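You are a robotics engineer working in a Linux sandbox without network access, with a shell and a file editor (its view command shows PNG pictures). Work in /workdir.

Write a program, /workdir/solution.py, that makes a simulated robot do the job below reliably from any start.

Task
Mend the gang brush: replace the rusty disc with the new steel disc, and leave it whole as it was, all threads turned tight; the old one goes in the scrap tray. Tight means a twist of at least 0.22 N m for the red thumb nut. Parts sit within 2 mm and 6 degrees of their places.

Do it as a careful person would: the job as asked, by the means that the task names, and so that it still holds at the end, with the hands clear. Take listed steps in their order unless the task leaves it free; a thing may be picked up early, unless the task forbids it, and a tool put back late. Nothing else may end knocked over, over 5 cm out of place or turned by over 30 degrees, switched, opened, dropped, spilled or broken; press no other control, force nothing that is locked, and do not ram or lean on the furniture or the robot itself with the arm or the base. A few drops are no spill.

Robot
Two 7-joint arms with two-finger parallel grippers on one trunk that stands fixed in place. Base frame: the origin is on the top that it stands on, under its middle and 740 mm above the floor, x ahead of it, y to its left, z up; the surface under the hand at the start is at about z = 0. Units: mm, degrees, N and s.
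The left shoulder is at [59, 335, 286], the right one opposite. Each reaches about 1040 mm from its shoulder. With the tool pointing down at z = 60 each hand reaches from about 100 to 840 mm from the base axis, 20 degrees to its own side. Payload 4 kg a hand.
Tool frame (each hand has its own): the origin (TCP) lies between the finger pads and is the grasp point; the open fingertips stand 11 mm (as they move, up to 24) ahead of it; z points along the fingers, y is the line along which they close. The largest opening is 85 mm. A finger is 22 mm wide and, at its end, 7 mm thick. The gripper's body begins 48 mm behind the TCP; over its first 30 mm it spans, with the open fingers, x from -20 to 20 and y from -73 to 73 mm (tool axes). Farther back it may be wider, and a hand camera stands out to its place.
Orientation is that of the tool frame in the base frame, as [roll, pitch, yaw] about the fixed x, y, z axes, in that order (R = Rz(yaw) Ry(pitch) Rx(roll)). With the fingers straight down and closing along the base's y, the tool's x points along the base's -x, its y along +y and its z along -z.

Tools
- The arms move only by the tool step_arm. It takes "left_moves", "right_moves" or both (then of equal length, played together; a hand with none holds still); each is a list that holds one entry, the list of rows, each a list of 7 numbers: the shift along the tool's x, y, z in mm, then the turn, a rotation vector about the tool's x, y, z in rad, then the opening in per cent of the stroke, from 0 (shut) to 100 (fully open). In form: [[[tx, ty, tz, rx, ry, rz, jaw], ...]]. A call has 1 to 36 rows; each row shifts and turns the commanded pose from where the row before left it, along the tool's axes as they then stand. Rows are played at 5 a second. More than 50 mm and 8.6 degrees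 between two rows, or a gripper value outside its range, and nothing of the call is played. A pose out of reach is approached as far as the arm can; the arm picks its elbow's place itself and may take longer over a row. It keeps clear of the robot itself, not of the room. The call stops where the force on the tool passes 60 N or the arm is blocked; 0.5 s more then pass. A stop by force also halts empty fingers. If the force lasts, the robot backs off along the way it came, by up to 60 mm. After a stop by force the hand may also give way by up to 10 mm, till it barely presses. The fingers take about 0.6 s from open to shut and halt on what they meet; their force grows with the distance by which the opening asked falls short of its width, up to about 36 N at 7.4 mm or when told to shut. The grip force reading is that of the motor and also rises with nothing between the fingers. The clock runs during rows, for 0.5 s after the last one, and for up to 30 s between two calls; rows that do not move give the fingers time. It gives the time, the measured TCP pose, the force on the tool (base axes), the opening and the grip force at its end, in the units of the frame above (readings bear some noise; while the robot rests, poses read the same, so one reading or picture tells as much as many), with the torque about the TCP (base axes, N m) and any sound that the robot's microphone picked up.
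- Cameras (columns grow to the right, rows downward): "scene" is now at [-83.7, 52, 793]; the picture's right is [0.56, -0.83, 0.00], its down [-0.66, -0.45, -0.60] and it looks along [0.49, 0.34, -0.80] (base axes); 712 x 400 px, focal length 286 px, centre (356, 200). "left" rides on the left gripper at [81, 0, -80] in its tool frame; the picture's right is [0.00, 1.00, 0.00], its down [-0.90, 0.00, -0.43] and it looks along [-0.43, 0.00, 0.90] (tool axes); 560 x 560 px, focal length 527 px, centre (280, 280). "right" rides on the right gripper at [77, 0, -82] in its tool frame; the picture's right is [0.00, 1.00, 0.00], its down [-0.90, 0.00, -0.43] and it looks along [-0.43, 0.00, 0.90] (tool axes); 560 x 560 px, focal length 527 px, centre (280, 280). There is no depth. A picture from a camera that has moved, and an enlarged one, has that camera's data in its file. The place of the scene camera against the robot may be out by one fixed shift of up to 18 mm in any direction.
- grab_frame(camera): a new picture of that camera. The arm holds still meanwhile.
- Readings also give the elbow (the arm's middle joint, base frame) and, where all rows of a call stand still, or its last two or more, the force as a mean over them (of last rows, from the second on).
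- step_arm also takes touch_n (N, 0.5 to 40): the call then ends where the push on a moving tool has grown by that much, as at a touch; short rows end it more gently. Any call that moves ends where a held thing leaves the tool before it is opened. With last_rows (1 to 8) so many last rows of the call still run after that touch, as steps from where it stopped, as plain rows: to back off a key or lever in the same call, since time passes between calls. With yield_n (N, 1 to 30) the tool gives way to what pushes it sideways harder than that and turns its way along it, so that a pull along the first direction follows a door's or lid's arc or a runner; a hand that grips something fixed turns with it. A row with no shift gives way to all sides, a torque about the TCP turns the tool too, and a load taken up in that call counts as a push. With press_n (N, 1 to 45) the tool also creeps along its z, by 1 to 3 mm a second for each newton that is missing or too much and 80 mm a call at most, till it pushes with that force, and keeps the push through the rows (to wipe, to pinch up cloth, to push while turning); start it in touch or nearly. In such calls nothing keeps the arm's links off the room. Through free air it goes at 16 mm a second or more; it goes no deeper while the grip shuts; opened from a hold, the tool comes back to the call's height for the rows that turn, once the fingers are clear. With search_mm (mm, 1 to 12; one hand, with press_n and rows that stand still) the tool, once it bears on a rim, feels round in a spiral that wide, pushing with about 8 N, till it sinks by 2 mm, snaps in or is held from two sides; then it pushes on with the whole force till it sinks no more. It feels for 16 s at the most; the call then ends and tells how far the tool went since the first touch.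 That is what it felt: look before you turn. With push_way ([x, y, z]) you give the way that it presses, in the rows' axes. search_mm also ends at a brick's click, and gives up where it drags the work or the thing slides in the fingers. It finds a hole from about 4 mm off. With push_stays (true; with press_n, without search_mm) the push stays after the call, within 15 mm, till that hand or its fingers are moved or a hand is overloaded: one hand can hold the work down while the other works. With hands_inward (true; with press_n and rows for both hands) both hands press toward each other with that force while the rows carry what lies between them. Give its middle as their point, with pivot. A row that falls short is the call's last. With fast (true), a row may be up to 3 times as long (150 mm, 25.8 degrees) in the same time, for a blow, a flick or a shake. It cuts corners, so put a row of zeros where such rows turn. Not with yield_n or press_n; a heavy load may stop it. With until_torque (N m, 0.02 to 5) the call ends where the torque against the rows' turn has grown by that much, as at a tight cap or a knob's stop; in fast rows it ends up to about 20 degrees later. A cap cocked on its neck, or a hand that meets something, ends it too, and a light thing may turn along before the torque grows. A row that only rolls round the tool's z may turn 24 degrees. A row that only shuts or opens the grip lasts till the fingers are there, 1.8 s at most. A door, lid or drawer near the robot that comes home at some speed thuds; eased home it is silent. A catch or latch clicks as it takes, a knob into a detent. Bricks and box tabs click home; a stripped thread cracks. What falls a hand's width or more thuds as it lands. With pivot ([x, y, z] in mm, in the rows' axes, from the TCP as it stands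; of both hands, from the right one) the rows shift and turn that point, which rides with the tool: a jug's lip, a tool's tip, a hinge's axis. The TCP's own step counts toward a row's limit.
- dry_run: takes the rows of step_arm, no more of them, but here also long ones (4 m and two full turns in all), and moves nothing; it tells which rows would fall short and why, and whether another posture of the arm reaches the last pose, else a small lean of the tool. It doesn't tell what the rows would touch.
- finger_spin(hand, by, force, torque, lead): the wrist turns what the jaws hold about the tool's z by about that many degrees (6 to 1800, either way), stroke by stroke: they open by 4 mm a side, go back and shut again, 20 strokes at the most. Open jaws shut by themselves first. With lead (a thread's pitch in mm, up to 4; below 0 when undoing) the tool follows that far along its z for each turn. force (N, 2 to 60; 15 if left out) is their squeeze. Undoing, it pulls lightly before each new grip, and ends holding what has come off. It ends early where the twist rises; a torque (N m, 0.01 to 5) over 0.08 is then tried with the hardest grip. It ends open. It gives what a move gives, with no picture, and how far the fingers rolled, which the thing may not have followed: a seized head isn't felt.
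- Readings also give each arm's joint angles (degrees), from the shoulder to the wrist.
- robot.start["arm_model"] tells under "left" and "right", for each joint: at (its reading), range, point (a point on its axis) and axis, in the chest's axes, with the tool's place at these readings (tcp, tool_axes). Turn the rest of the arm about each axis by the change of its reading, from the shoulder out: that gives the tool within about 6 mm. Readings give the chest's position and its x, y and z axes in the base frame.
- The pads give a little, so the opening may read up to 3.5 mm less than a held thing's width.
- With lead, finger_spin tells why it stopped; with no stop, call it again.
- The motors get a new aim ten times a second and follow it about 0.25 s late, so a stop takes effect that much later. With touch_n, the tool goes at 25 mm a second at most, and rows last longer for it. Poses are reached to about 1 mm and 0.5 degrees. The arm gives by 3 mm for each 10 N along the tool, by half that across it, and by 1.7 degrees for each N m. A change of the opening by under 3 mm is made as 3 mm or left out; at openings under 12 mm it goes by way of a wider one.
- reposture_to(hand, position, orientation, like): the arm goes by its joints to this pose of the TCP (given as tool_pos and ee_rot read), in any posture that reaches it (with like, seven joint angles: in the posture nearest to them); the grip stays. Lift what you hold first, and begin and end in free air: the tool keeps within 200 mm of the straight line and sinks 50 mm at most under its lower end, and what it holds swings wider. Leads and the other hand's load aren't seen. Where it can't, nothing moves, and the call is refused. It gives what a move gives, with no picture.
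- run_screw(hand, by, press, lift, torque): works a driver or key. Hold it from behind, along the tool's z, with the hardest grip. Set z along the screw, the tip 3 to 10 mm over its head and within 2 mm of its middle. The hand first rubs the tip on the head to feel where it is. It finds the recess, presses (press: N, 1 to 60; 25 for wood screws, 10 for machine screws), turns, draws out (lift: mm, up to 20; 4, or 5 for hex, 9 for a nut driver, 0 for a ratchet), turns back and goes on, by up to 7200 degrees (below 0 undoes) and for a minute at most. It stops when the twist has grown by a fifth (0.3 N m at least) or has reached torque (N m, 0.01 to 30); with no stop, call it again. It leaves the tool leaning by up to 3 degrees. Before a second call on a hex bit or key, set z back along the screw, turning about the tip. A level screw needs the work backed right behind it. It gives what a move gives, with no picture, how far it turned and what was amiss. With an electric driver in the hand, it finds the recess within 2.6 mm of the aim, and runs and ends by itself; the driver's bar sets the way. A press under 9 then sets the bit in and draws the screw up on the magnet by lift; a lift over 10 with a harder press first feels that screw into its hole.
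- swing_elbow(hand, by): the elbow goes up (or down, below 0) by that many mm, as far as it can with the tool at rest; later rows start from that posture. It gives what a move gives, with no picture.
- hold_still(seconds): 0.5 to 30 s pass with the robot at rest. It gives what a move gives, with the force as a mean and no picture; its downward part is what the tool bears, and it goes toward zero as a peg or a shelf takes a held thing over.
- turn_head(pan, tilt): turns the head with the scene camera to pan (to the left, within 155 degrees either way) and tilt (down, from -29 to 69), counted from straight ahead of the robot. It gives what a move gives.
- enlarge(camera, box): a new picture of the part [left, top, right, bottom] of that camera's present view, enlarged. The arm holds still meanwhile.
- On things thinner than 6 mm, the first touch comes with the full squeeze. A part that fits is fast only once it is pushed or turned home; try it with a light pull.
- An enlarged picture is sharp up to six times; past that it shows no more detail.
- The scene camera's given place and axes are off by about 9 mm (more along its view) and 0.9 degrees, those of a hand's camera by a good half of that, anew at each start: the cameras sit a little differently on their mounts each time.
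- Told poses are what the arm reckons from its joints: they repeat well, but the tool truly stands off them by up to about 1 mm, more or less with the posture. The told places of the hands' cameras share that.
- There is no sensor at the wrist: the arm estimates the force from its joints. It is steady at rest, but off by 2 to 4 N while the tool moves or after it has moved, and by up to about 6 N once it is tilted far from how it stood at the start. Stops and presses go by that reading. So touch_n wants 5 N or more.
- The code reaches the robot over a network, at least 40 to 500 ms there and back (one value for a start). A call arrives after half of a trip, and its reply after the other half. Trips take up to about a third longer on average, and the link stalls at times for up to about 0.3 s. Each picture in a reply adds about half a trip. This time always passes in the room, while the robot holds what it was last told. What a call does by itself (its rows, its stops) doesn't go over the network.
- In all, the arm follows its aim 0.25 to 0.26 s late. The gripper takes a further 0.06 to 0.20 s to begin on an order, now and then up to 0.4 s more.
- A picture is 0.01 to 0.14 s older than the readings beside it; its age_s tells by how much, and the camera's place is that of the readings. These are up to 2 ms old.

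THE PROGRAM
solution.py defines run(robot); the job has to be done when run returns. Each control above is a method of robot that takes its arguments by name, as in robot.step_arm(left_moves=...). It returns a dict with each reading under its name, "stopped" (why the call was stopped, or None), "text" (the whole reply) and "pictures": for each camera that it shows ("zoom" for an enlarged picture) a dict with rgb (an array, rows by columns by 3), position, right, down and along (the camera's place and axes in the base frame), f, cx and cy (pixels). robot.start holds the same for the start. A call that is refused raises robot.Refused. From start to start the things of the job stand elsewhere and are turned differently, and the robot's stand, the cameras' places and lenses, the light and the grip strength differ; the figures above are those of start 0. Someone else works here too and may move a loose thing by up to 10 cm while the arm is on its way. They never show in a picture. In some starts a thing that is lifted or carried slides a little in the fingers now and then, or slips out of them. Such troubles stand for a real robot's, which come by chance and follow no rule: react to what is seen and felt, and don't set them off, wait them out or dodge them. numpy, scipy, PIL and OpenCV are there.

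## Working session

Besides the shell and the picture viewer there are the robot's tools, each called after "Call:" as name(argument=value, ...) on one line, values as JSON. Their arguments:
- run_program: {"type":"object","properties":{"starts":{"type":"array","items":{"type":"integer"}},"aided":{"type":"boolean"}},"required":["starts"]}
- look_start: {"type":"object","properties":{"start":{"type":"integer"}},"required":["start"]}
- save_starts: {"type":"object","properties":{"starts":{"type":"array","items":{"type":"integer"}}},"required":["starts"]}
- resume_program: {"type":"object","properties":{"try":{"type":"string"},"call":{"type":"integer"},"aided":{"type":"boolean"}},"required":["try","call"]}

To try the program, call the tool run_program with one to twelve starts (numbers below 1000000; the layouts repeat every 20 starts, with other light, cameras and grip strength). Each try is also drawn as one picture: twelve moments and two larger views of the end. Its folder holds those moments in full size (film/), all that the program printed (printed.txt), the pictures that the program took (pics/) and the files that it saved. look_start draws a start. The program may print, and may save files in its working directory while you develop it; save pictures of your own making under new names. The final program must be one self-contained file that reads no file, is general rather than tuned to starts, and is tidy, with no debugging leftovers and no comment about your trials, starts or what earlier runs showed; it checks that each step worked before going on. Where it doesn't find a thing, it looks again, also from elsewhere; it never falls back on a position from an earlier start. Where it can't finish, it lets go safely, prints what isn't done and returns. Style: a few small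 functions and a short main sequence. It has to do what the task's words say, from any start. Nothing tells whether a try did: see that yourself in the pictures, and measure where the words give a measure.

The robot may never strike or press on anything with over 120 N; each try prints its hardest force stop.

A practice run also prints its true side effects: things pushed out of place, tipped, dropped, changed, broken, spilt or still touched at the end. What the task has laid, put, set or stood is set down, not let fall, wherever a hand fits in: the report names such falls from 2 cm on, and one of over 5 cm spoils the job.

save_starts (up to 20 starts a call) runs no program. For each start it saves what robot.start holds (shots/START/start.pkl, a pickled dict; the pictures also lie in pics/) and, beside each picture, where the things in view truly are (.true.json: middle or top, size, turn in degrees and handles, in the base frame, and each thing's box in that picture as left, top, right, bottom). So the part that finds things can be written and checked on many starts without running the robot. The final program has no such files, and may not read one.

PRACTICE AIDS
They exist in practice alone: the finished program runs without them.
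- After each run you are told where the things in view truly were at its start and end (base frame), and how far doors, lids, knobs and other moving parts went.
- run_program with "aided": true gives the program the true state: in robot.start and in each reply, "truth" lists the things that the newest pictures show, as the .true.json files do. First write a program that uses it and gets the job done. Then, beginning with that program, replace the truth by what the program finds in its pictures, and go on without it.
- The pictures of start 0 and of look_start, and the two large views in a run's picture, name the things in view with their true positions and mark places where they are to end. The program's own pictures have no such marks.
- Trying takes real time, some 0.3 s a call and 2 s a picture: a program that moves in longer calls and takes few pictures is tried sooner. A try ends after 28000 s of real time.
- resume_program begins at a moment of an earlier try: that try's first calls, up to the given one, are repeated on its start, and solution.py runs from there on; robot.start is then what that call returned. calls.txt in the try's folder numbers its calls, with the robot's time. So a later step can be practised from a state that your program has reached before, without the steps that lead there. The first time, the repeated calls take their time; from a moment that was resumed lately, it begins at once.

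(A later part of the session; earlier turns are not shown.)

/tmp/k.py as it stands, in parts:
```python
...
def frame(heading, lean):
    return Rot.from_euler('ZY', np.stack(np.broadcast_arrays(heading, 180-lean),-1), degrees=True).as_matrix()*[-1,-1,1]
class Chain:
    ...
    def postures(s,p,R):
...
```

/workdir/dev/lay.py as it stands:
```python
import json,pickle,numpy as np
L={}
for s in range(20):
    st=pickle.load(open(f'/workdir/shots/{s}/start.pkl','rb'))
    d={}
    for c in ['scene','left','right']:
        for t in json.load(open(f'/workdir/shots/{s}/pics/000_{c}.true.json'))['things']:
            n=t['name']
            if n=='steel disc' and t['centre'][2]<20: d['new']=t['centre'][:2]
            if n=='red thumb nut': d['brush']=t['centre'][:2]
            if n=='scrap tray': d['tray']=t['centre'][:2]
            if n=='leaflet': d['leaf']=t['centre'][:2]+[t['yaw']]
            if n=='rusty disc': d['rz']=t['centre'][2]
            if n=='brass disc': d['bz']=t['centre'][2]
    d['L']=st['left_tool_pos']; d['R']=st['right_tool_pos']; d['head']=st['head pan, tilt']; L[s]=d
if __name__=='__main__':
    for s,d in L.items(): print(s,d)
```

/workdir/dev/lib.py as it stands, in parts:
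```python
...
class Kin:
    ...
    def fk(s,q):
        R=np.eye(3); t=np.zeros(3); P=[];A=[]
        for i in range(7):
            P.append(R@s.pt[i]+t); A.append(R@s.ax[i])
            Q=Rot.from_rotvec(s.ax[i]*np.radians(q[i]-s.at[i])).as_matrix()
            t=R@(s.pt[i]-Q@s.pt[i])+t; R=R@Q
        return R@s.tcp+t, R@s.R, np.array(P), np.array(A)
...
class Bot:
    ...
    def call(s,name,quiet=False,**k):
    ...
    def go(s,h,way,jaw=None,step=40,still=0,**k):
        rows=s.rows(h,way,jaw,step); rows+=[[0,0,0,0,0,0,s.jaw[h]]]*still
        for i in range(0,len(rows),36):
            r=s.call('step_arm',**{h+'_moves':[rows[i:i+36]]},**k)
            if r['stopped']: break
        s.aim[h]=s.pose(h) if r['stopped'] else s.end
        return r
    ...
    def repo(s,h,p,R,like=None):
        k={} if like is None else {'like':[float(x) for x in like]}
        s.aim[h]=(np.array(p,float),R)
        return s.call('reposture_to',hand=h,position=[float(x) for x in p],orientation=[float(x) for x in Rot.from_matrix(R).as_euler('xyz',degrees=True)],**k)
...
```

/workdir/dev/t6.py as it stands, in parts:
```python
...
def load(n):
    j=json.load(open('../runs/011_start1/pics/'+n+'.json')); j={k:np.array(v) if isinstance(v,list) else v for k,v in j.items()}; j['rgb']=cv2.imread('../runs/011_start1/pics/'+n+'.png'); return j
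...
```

```bash
cd /workdir; for d in runs/01[234]*; do echo $d; cut -c1-250 $d/printed.txt; done
```

```text
runs/012_start0
repost l 7.8  [255.6, 354.1, 229.7] [-179.9, 0.1, 6.9] F [0.7, 2.3, -1.4] T [-0.5, 0.15, 0.24] o 85.1 0.1 q [-4.1, -10.1, 2.5, 130.8, 0.7, 59.3, -0.6] 8.3s
repost l 11.8  [255.4, 353.9, 174.8] [179.8, 0.2, -53.1] F [-0.5, 0.2, -1.8] T [-0.21, -0.06, 0.15] o 85.1 0.1 q [-0.4, -3.6, 6.5, 138.4, 0.7, 45.5, 59.5] 4.8s
step_a l 13.4  [254.6, 354.3, 139.9] [179.8, 0.2, -53.0] F [0.9, 0.7, -2.9] T [-0.22, 0.16, 0.26] o 51.3 0.1 q [-0.7, 2.1, 6.9, 142.8, -0.3, 35.4, 60.9] 1.9s
step_a l 15.4  [254.4, 354.2, 140.0] [179.8, 0.2, -53.0] F [-0.4, -0.2, -1.5] T [-0.23, 0.1, 0.27] o 33.7 35.8 q [-0.7, 2.0, 6.9, 142.8, -0.3, 35.4, 60.8] 5.0s
repost l 22.5  [254.4, 353.1, 140.3] [179.9, 0.1, 67.1] F [-1.5, -0.6, -0.4] T [-0.61, 0.11, 0.24] o 33.7 35.8 q [3.2, 1.6, 10.9, 143.1, -0.8, 35.3, -58.7] 23.2s
step_a l 23.8  [255.2, 353.7, 140.2] [179.9, 0.1, 67.1] F [0.2, 0.3, -2.4] T [-0.31, 0.12, 0.32] o 51.3 0.0 q [3.1, 1.7, 11.0, 143.0, -0.8, 35.3, -58.6] 2.7s
repost l 30.8  [254.6, 353.6, 140.5] [-179.8, 0.1, -53.0] F [-1.3, 2.1, -1.5] T [-0.25, -0.23, 0.41] o 51.3 0.1 q [-1.4, 1.6, 5.9, 143.0, 0.0, 35.2, 60.2] 7.4s
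    [([255.0, 354.0, 122.0], -15.0, 0)]
step_a l 33.3  [254.5, 353.5, 140.5] [-179.8, 0.1, -53.0] F [-1.6, 2.0, -1.3] T [-0.33, -0.14, 0.4] o 33.7 36.0 q [-1.4, 1.6, 5.9, 143.0, 0.0, 35.2, 60.2] 3.8s
repost l 40.4  [254.5, 353.7, 141.0] [-180.0, 0.2, 67.1] F [-0.6, -2.4, -1.9] T [-0.21, 0.25, 0.21] o 33.7 35.4 q [2.0, 1.6, 9.9, 142.9, -0.8, 35.6, -58.6] 18.4s
step_a l 41.7  [255.0, 353.9, 141.0] [-180.0, 0.2, 67.1] F [1.7, 1.2, -1.9] T [-0.29, 0.21, 0.28] o 51.3 0.1 q [2.0, 1.7, 10.0, 142.8, -0.8, 35.6, -58.5] 3.0s
repost l 48.8  [255.0, 354.0, 140.8] [-179.9, 0.0, -52.9] F [-0.4, 1.4, -2.3] T [-0.44, -0.11, 0.28] o 51.3 0.0 q [-2.5, 1.7, 5.0, 142.8, -0.1, 35.4, 60.4] 7.2s
    [([255.0, 354.0, 123.0], 106.0, 0)]
step_a l 51.3  [254.4, 353.7, 141.0] [-180.0, 0.0, -52.9] F [-2.8, -0.1, -2.0] T [-0.45, -0.15, 0.25] o 33.7 35.7 q [-2.5, 1.7, 5.0, 142.8, -0.2, 35.6, 60.5] 4.0s
repost l 58.4  [254.5, 353.7, 141.4] [-180.0, 0.2, 66.7] F [-1.7, -1.6, -0.1] T [-0.47, 0.1, 0.11] o 33.7 35.7 q [1.2, 1.5, 9.0, 142.8, -0.7, 35.7, -58.4] 19.6s
step_a l 59.9  [255.3, 354.2, 141.5] [180.0, 0.2, 67.2] F [-0.4, 0.9, 0.1] T [-0.46, 0.02, 0.1] o 51.3 0.0 q [1.1, 1.7, 9.1, 142.7, -0.7, 35.7, -58.6] 2.6s
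repost l 63.9  [255.4, 354.0, 142.0] [179.9, 0.0, 7.0] F [1.1, 1.6, -2.1] T [-0.36, 0.16, 0.04] o 51.3 0.0 q [-1.1, 1.6, 6.6, 142.6, -0.5, 35.9, 1.2] 3.8s
    [([255.0, 354.0, 123.0], -134.0, 0)]
finger l 75.3  [254.1, 354.0, 141.9] [179.7, 0.0, 126.9] F [-0.4, 0.7, -1.4] T [-0.2, -0.05, 0.2] o 50.4 0.1 q [1.9, 1.2, 9.3, 143.1, -0.1, 35.5, -119.4] 26.0s
     !! fingers rolled: -120.0
     !! strokes: 2
    [([255.0, 354.0, 124.0], -13.0, 0)]
finger l 119.8 t the wrist rose to the torque asked for [254.3, 353.5, 138.6] [-179.9, -0.4, 44.5] F [-1.1, 1.1, -2.5] T [-0.29, -0.05, 0.21] o 49.5 0.1 q [-1.2, 1.9, 5.8, 143.4, 0.2, 34.4, -37.7] 91.6s
     !! fingers rolled: 488.0
     !! strokes: 5
    [([255.0, 354.0, 122.0], -151.0, 0)]
240.7804832458496
runs/012_start1
repost l 7.9  [-213.4, 604.0, 391.0] [179.9, 0.3, -135.0] F [0.4, -2.3, 1.1] T [0.17, 0.2, 0.0] o 85.2 0.0 q [-129.4, 9.7, 7.4, 80.4, -1.5, 89.9, -88.3] 9.6s
repost r 19.3  [184.4, 283.0, 229.7] [179.8, 0.0, 20.1] F [0.0, 0.2, 0.2] T [0.14, 0.0, 0.01] o 85.2 0.1 q [78.4, 48.1, -0.1, 46.9, 0.1, 85.1, -58.4] 11.8s
repost r 23.1  [184.0, 283.0, 174.8] [179.9, -0.1, -40.1] F [-0.6, -0.1, 1.5] T [0.26, -0.15, 0.12] o 85.2 0.1 q [79.3, 49.6, 2.0, 54.1, -1.6, 76.5, -117.7] 5.1s
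step_a r 24.5  [184.0, 282.6, 140.2] [179.9, -0.1, -40.1] F [-0.4, 0.6, -0.2] T [0.12, 0.1, 0.17] o 51.1 0.1 q [79.3, 51.1, 2.1, 57.6, -1.7, 71.5, -117.6] 1.4s
step_a r 26.2  [183.9, 282.6, 140.5] [179.8, -0.1, -40.1] F [-0.7, -0.3, 1.1] T [0.12, 0.04, 0.13] o 33.5 31.8 q [79.3, 51.1, 2.0, 57.4, -1.7, 71.7, -117.6] 4.3s
repost r 33.0  [183.6, 283.5, 140.9] [179.9, -0.1, 80.1] F [0.4, 0.7, -0.1] T [-0.11, 0.12, 0.19] o 33.5 31.8 q [77.5, 51.1, -2.4, 57.4, 2.1, 71.4, 0.4] 20.5s
step_a r 34.0  [183.6, 283.5, 140.9] [179.9, -0.1, 80.1] F [-0.2, 0.8, -0.1] T [-0.14, 0.06, 0.21] o 50.8 0.0 q [77.5, 51.1, -2.4, 57.4, 2.1, 71.4, 0.4] 1.8s
repost r 40.8  [184.0, 283.5, 140.2] [-179.9, 0.0, -40.1] F [-0.2, 0.4, 0.5] T [0.0, -0.05, 0.28] o 50.8 0.0 q [79.4, 51.0, 2.3, 57.7, -1.9, 71.2, -117.5] 7.1s
    [([184.0, 283.0, 122.0], -15.0, 0)]
step_a r 42.2  [183.5, 282.9, 140.3] [-180.0, 0.0, -40.0] F [-0.8, -1.4, 0.9] T [0.12, 0.05, 0.24] o 33.5 31.8 q [79.4, 51.0, 2.3, 57.6, -1.9, 71.4, -117.4] 2.4s
repost r 49.0  [183.6, 282.9, 140.8] [-180.0, 0.2, 80.1] F [-2.5, -1.7, 0.4] T [-0.06, 0.01, 0.05] o 33.5 32.1 q [77.5, 51.3, -2.2, 57.2, 1.8, 71.8, 0.6] 22.1s
step_a r 50.0  [184.0, 283.0, 141.3] [-180.0, 0.1, 80.1] F [-0.1, -0.2, -0.2] T [0.17, 0.02, -0.13] o 51.5 0.0 q [77.5, 51.2, -2.3, 57.1, 1.8, 71.8, 0.6] 2.1s
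repost r 56.8  [184.0, 283.1, 141.1] [-179.8, -0.1, -40.0] F [-0.2, 0.8, -0.4] T [0.0, -0.02, 0.21] o 51.5 0.0 q [79.3, 50.9, 1.8, 57.7, -1.3, 71.2, -117.7] 7.5s
    [([184.0, 283.0, 123.0], 105.0, 0)]
step_a r 58.7  [183.8, 282.7, 141.2] [-179.9, -0.1, -40.0] F [-0.6, 0.7, -0.5] T [0.0, -0.02, 0.21] o 33.5 31.3 q [79.3, 50.9, 1.8, 57.6, -1.3, 71.4, -117.7] 4.5s
repost r 65.5  [183.7, 283.1, 141.7] [-180.0, 0.0, 80.1] F [-0.1, -0.1, 0.6] T [0.02, 0.18, 0.11] o 33.5 31.0 q [77.5, 51.1, -2.3, 57.3, 1.8, 71.6, 0.6] 19.8s
step_a r 66.5  [183.7, 283.2, 141.8] [-180.0, 0.0, 80.1] F [-0.1, 0.2, -1.0] T [0.11, 0.03, 0.06] o 51.5 0.0 q [77.5, 51.1, -2.3, 57.3, 1.8, 71.6, 0.6] 2.4s
repost r 70.3  [184.0, 283.2, 141.6] [-179.8, 0.1, 20.1] F [-0.3, -0.4, 0.1] T [0.12, 0.03, 0.14] o 51.5 0.1 q [78.3, 51.0, -0.1, 57.6, -0.1, 71.4, -58.3] 3.8s
    [([184.0, 283.0, 123.0], -135.0, 0)]
finger r 89.5  [184.2, 282.8, 141.8] [-179.5, 0.0, 19.9] F [0.1, -0.1, 0.1] T [0.0, 0.01, 0.06] o 50.5 0.1 q [78.1, 50.7, -0.4, 58.0, 0.1, 70.9, -58.5] 38.1s
     !! fingers rolled: -120.0
     !! strokes: 2
    [([184.0, 283.0, 124.0], -15.0, 0)]
finger r 156.2 t the wrist rose to the torque asked for [183.0, 282.1, 140.9] [-179.7, -0.1, 44.3] F [-1.0, 0.6, 0.0] T [-0.28, 0.0, 0.18] o 49.9 0.0 q [75.2, 51.0, -7.5, 58.1, 6.0, 70.9, -37.7] 121.0s
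     !! fingers rolled: 502.0
     !! strokes: 8
    [([184.0, 283.0, 122.0], -152.0, 0)]
293.06985545158386
runs/012_start11
repost l 5.7  [-213.5, 604.9, 390.0] [-179.8, 0.0, -135.3] F [0.2, 0.8, 1.2] T [0.09, 0.05, 0.05] o 85.2 0.0 q [-128.7, 10.0, 8.0, 80.1, -1.4, 90.2, -88.1] 6.9s
repost r 16.9  [218.7, 317.6, 230.0] [179.9, 0.0, 20.1] F [1.2, -0.5, -0.2] T [0.08, 0.17, 0.01] o 85.2 0.0 q [76.5, 57.2, 1.5, 28.0, -1.1, 94.9, -55.7] 11.2s
repost r 20.8  [218.7, 317.8, 175.2] [179.8, 0.0, -39.9] F [0.5, 1.2, -0.8] T [-0.25, 0.24, -0.06] o 85.2 0.0 q [76.5, 57.4, 1.4, 37.6, -1.2, 85.1, -115.5] 4.5s
step_a r 22.1  [219.1, 317.8, 139.6] [179.8, -0.1, -39.9] F [0.9, -0.6, 1.6] T [0.03, 0.27, -0.1] o 51.2 0.1 q [76.5, 58.5, 1.4, 41.8, -1.2, 79.9, -115.4] 1.6s
step_a r 23.8  [219.2, 318.1, 140.0] [179.9, 0.0, -39.9] F [1.2, 0.0, 1.6] T [0.04, 0.07, -0.07] o 33.6 44.8 q [76.5, 58.4, 1.4, 41.9, -1.2, 79.8, -115.4] 4.3s
repost r 30.7  [219.1, 318.3, 140.5] [179.9, 0.0, 80.0] F [1.9, -0.5, 0.0] T [0.07, 0.27, -0.07] o 33.6 44.7 q [75.6, 58.5, -1.8, 41.9, 1.7, 79.7, 3.1] 20.8s
step_a r 31.9  [219.1, 318.3, 140.5] [179.9, 0.0, 79.9] F [1.4, -0.4, -0.1] T [0.06, 0.24, -0.05] o 51.6 0.0 q [75.6, 58.5, -1.8, 41.9, 1.7, 79.7, 3.1] 2.7s
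repost r 38.7  [219.1, 318.2, 140.9] [-179.8, 0.1, -40.1] F [1.8, 0.4, -0.1] T [-0.01, 0.47, -0.08] o 51.6 0.0 q [76.0, 58.1, -0.2, 42.4, 0.2, 79.3, -116.3] 8.1s
    [([219.0, 318.0, 122.0], -15.0, 0)]
step_a r 40.6  [219.1, 318.0, 140.8] [-179.8, 0.1, -40.1] F [1.8, 0.6, 0.3] T [0.0, 0.47, -0.06] o 33.6 45.1 q [76.0, 58.1, -0.3, 42.4, 0.2, 79.3, -116.3] 3.6s
repost r 47.5  [219.1, 318.1, 141.3] [-180.0, -0.1, 79.8] F [0.7, -0.7, -0.3] T [0.06, 0.21, -0.25] o 33.6 45.2 q [75.7, 58.3, -1.1, 42.0, 0.9, 79.6, 3.3] 20.3s
step_a r 48.5  [219.1, 318.1, 141.3] [-180.0, -0.1, 79.8] F [0.6, -0.6, -0.4] T [0.07, 0.28, -0.25] o 51.6 0.0 q [75.7, 58.3, -1.1, 42.0, 0.9, 79.6, 3.3] 2.0s
repost r 55.3  [218.5, 318.2, 141.1] [-179.9, 0.0, -39.8] F [0.8, -0.1, -0.5] T [0.0, 0.27, -0.18] o 51.6 0.0 q [76.1, 58.2, -0.1, 42.3, 0.1, 79.3, -116.0] 7.3s
    [([219.0, 318.0, 123.0], 104.0, 0)]
step_a r 57.2  [219.5, 317.8, 140.6] [-179.9, 0.0, -40.0] F [0.5, -0.2, -0.7] T [-0.04, 0.11, -0.13] o 33.6 44.5 q [76.0, 58.2, -0.1, 42.3, 0.1, 79.4, -116.0] 3.9s
repost r 64.1  [219.3, 318.5, 141.3] [179.9, 0.0, 80.0] F [2.0, 1.9, 0.1] T [0.21, 0.29, -0.13] o 33.6 44.9 q [75.9, 58.4, -1.0, 41.9, 1.0, 79.7, 3.5] 19.1s
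step_a r 65.1  [219.0, 317.9, 141.7] [179.9, 0.0, 80.0] F [1.5, 0.5, -0.2] T [-0.27, 0.25, -0.12] o 51.2 0.1 q [75.8, 58.2, -1.0, 42.1, 1.0, 79.6, 3.5] 2.5s
repost r 68.9  [218.7, 318.0, 141.5] [-179.9, 0.0, 20.2] F [0.7, -0.5, -0.2] T [-0.02, 0.09, -0.16] o 51.2 0.1 q [76.6, 58.1, 1.7, 42.3, -1.5, 79.5, -55.3] 4.0s
    [([219.0, 318.0, 123.0], -136.0, 0)]
finger r 79.8  [219.4, 317.9, 141.8] [-179.9, 0.1, 140.0] F [0.6, 0.5, -0.3] T [-0.13, 0.06, -0.1] o 50.4 0.1 q [70.1, 59.9, -19.9, 41.1, 17.5, 81.1, 56.7] 25.2s
     !! fingers rolled: -120.0
     !! strokes: 2
    [([219.0, 318.0, 124.0], -16.0, 0)]
finger r 123.7 t the wrist rose to the torque asked for [218.9, 317.9, 140.1] [179.9, 0.3, 68.6] F [2.3, 0.6, 0.2] T [-0.14, 0.51, -0.14] o 50.0 0.0 q [73.6, 59.1, -8.2, 41.2, 7.2, 80.4, -10.5] 87.9s
     !! fingers rolled: 474.0
     !! strokes: 5
    [([219.0, 318.0, 122.0], -156.0, 0)]
243.3160765171051
```

```bash
cd /workdir; cat > dev/e10.py <<'E'
def run(robot):
    import io,contextlib
    b=Bot(robot); t0=time.time(); out=[]
    c=np.array([x['centre'] for x in robot.start['truth'] if 'nut' in x['name']][0]); c[2]=0
    h='left' if c[0]>240 else 'right'; k=Chain(robot.start,h)
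    mid=7 if h=='left' else 10
    def yaw():
        t=b.call('grab_frame',camera=h,quiet=True)
        return [(x['centre'][2],x['yaw']) for x in t['truth'] if 'nut' in x['name']]
    def to(z,hd):
        R=frame(hd,0); p=c+[0,0,z]; return b.repo(h,p,R,k.postures(p[None],R[None])[0,0])
    with contextlib.redirect_stdout(io.StringIO()):
        if h=='right':
            kl=Kin(robot.start,'left'); q=np.array([-135,10,0,80,0,90,-90.]); p,R,_,_=kl.fk(q); b.repo('left',p,R,q)
            b.go(h,[((371,58,380),None)],quiet=True)
        to(230,mid); b.go(h,[(c+[0,0,140],None)],jaw=60)
        r=b.call('finger_spin',hand=h,by=-60,lead=-1.5); out.append((yaw(),[l for l in r['text'].split('\n') if not l.startswith(('left','right','chest','head'))],[k for k in r if not k.startswith(('left','right'))]))
        for tq in (.1,.22,.35,.5,.7,1.,1.5):
            r=b.call('finger_spin',hand=h,by=120,torque=tq,lead=1.5); out.append((tq,yaw(),r['stopped'],r.get('fingers rolled'),r.get('sound'),r['time_s']))
    for o in out: print(o)
E
cat dev/lib.py /tmp/k.py dev/e10.py > solution.py
```

```text
(no output)
```

Call:
run_program(starts=[4,2,5], aided=true)

```text
start 4: the program ran to its end; ended at 146 s after 20 calls; force stops 0; side effects: none; picture: runs/013_start4/film.png
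truly, at the start (base frame, mm): steel disc middle [147.0, 184.0, 6.0], turned 48.0 degrees; brass disc middle [184.0, 283.0, 82.0], turned -135.0 degrees; steel disc middle [184.0, 283.0, 106.0], turned -135.0 degrees; red thumb nut middle [184.0, 283.0, 122.0], turned -135.0 degrees; rusty disc middle [184.0, 283.0, 58.0], turned -135.0 degrees; scrap top [290.0, 460.0, 4.0], turned -135.0 degrees; leaflet middle [448.0, 94.0, 133.0], turned -116.0 degrees; seal carton middle [474.0, 643.0, 10.0], turned -51.0 degrees; brass impeller middle [559.0, 559.0, 9.0], turned -135.0 degrees; scrap tray middle [290.0, 460.0, 15.0], turned -135.0 degrees; brown mailer right inner wall middle [578.0, 703.0, 2.0], turned to 0.0 degrees (shut 90.0, open 0.0); brown mailer right wall top middle [603.0, 727.0, 2.0], turned to 0.0 degrees (shut 90.0, open 0.0)
truly, at the end (base frame, mm): steel disc middle [147.0, 184.0, 6.0], turned 48.0 degrees; brass disc middle [184.0, 283.0, 82.0], turned -135.0 degrees; steel disc middle [184.0, 283.0, 106.0], turned -136.0 degrees; red thumb nut middle [184.0, 283.0, 122.0], turned -162.0 degrees; rusty disc middle [184.0, 283.0, 58.0], turned -135.0 degrees; scrap top [290.0, 460.0, 4.0], turned -135.0 degrees; scrap tray middle [290.0, 460.0, 15.0], turned -135.0 degrees; leaflet middle [448.0, 94.0, 133.0], turned -116.0 degrees
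truly, parts that move: brown mailer right inner wall turns from 90 (shut) to 0 (open) degrees: 0 at the start, 0 to 0 on the way, 0 at the end; brown mailer right wall top turns from 90 (shut) to 0 (open) degrees: 0 at the start, 0 to 0 on the way, 0 at the end
([(122.0, -75.0)], ['time_s: 26.3', 'fingers rolled: -60.0', 'strokes: 1'], ['stopped', 'text', 'time_s', 'chest position', 'chest axes', 'head pan, tilt', 'fingers rolled', 'strokes', 'truth', 'pictures'])
(0.1, [(122.0, -127.0)], 'the twist at the wrist rose to the torque asked for', 48.0, None, 41.2)
(0.22, [(122.0, -142.0)], 'the twist at the wrist rose to the torque asked for', 2.0, None, 53.9)
(0.35, [(122.0, -149.0)], 'the twist at the wrist rose to the torque asked for', 1.0, None, 66.2)
(0.5, [(122.0, -155.0)], 'the twist at the wrist rose to the torque asked for', 1.0, None, 78.6)
(0.7, [(122.0, -161.0)], None, 120.0, None, 97.5)
(1.0, [(122.0, -161.0)], None, 120.0, None, 121.9)
(1.5, [(122.0, -162.0)], None, 120.0, None, 145.3)

start 2: the program ran to its end; ended at 116 s after 18 calls; force stops 0; side effects: none; picture: runs/013_start2/film.png
truly, at the start (base frame, mm): steel disc middle [187.0, 400.0, 6.0], turned 102.0 degrees; brass disc middle [325.0, 424.0, 82.0], turned -135.0 degrees; steel disc middle [325.0, 424.0, 106.0], turned -135.0 degrees; red thumb nut middle [325.0, 424.0, 122.0], turned -135.0 degrees; rusty disc middle [325.0, 424.0, 58.0], turned -135.0 degrees; scrap top [431.0, 601.0, 4.0], turned -135.0 degrees; leaflet middle [587.0, 259.0, 133.0], turned -119.0 degrees; scrap tray middle [431.0, 601.0, 15.0], turned -135.0 degrees
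truly, at the end (base frame, mm): steel disc middle [187.0, 400.0, 6.0], turned 102.0 degrees; brass disc middle [325.0, 424.0, 82.0], turned -135.0 degrees; steel disc middle [325.0, 424.0, 106.0], turned -136.0 degrees; red thumb nut middle [325.0, 424.0, 122.0], turned -158.0 degrees; rusty disc middle [325.0, 424.0, 58.0], turned -135.0 degrees; scrap top [431.0, 601.0, 4.0], turned -135.0 degrees; scrap tray middle [431.0, 601.0, 15.0], turned -135.0 degrees; leaflet middle [587.0, 259.0, 133.0], turned -119.0 degrees
([(122.0, -75.0)], ['time_s: 16.9', 'fingers rolled: -60.0', 'strokes: 1'], ['stopped', 'text', 'time_s', 'chest position', 'chest axes', 'head pan, tilt', 'fingers rolled', 'strokes', 'truth', 'pictures'])
(0.1, [(122.0, -127.0)], 'the twist at the wrist rose to the torque asked for', 48.0, None, 32.4)
(0.22, [(122.0, -143.0)], 'the twist at the wrist rose to the torque asked for', 1.0, None, 45.2)
(0.35, [(122.0, -152.0)], 'the twist at the wrist rose to the torque asked for', 1.0, None, 57.8)
(0.5, [(122.0, -157.0)], None, 120.0, None, 67.8)
(0.7, [(122.0, -157.0)], None, 120.0, None, 78.8)
(1.0, [(122.0, -158.0)], None, 120.0, None, 98.9)
(1.5, [(122.0, -158.0)], None, 120.0, None, 115.6)

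start 5: the program ran to its end; ended at 157 s after 20 calls; force stops 0; side effects: none; picture: runs/013_start5/film.png
truly, at the start (base frame, mm): steel disc middle [14.0, 186.0, 6.0], turned -57.0 degrees; brass disc middle [113.0, 212.0, 82.0], turned -135.0 degrees; steel disc middle [113.0, 212.0, 106.0], turned -135.0 degrees; red thumb nut middle [113.0, 212.0, 122.0], turned -135.0 degrees; rusty disc middle [113.0, 212.0, 58.0], turned -135.0 degrees; scrap top [219.0, 389.0, 4.0], turned -135.0 degrees; leaflet middle [337.0, -5.0, 133.0], turned -136.0 degrees; seal carton middle [403.0, 573.0, 10.0], turned -51.0 degrees; brass impeller middle [488.0, 488.0, 9.0], turned -135.0 degrees; brown mailer right inner wall middle [508.0, 632.0, 2.0], turned to 0.0 degrees (shut 90.0, open 0.0)
truly, at the end (base frame, mm): steel disc middle [14.0, 186.0, 6.0], turned -57.0 degrees; brass disc middle [113.0, 212.0, 82.0], turned -135.0 degrees; steel disc middle [113.0, 212.0, 106.0], turned -136.0 degrees; red thumb nut middle [113.0, 212.0, 122.0], turned -158.0 degrees; rusty disc middle [113.0, 212.0, 58.0], turned -135.0 degrees; scrap top [219.0, 389.0, 4.0], turned -135.0 degrees; scrap tray middle [219.0, 389.0, 15.0], turned -135.0 degrees; leaflet middle [337.0, -5.0, 133.0], turned -136.0 degrees
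truly, parts that move: brown mailer right inner wall turns from 90 (shut) to 0 (open) degrees: 0 at the start, 0 to 0 on the way, 0 at the end
([(122.0, -75.0)], ['time_s: 33.2', 'fingers rolled: -60.0', 'strokes: 2'], ['stopped', 'text', 'time_s', 'chest position', 'chest axes', 'head pan, tilt', 'fingers rolled', 'strokes', 'truth', 'pictures'])
(0.1, [(122.0, -126.0)], 'the twist at the wrist rose to the torque asked for', 48.0, None, 48.0)
(0.22, [(122.0, -137.0)], 'the twist at the wrist rose to the torque asked for', 2.0, None, 60.0)
(0.35, [(122.0, -148.0)], 'the twist at the wrist rose to the torque asked for', 17.0, None, 72.8)
(0.5, [(122.0, -155.0)], 'the twist at the wrist rose to the torque asked for', 1.0, None, 85.0)
(0.7, [(122.0, -158.0)], None, 120.0, None, 109.4)
(1.0, [(122.0, -158.0)], None, 120.0, None, 134.4)
(1.5, [(122.0, -158.0)], None, 120.0, None, 156.6)
```

```bash
cd /workdir/dev; cat > t7.py <<'E'
import pickle,cv2,numpy as np
from lay import L
ims=[]
for s in (1,3,7,11):
    st=pickle.load(open(f'../shots/{s}/start.pkl','rb')); p=st['pictures']['scene']
    A=np.column_stack([p['right'],p['down'],p['along']]); im=cv2.resize(p['rgb'][...,::-1],None,fx=2,fy=2,interpolation=cv2.INTER_CUBIC)
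    def px(w):
        d=(np.array(w,float)-p['position'])@A; return tuple(np.round(2*(np.array([p['cx'],p['cy']])+p['f']*d[:2]/d[2])).astype(int))
    x,y,yaw=L[s]['leaf']; a=np.radians(yaw); e=np.array([np.cos(a),np.sin(a),0]); n=np.array([np.sin(a),-np.cos(a),0]); c=np.array([x,y,0])
    P=[c+e*i*210+n*j+[0,0,z] for i,j,z in((-1,96.5,0),(1,96.5,0),(1,-35,265),(-1,-35,265))]
    for i in range(4): cv2.line(im,px(P[i]),px(P[i-1]),(0,255,0),1)
    cv2.line(im,px(c+e*210-n*96.5),px(c+e*210+n*96.5),(255,0,0),1)
    cv2.circle(im,px([*L[s]['brush'],132]),3,(0,255,0),-1)
    for (cx,cy,r,z) in((0,0,70,10),(60,330,46,0),(60,330,46,150),(60,330,50,290),(0,0,45,200),(-40,0,45,400)):
        for t in np.linspace(0,6.28,60): cv2.circle(im,px([cx+r*np.cos(t),cy+r*np.sin(t),z]),1,(0,255,255),-1)
    ims.append(im[:,424:])
cv2.imwrite('/tmp/m.png',np.vstack([np.hstack(ims[:2]),np.hstack(ims[2:])]))
E
python t7.py
```

```text
(no output)
```

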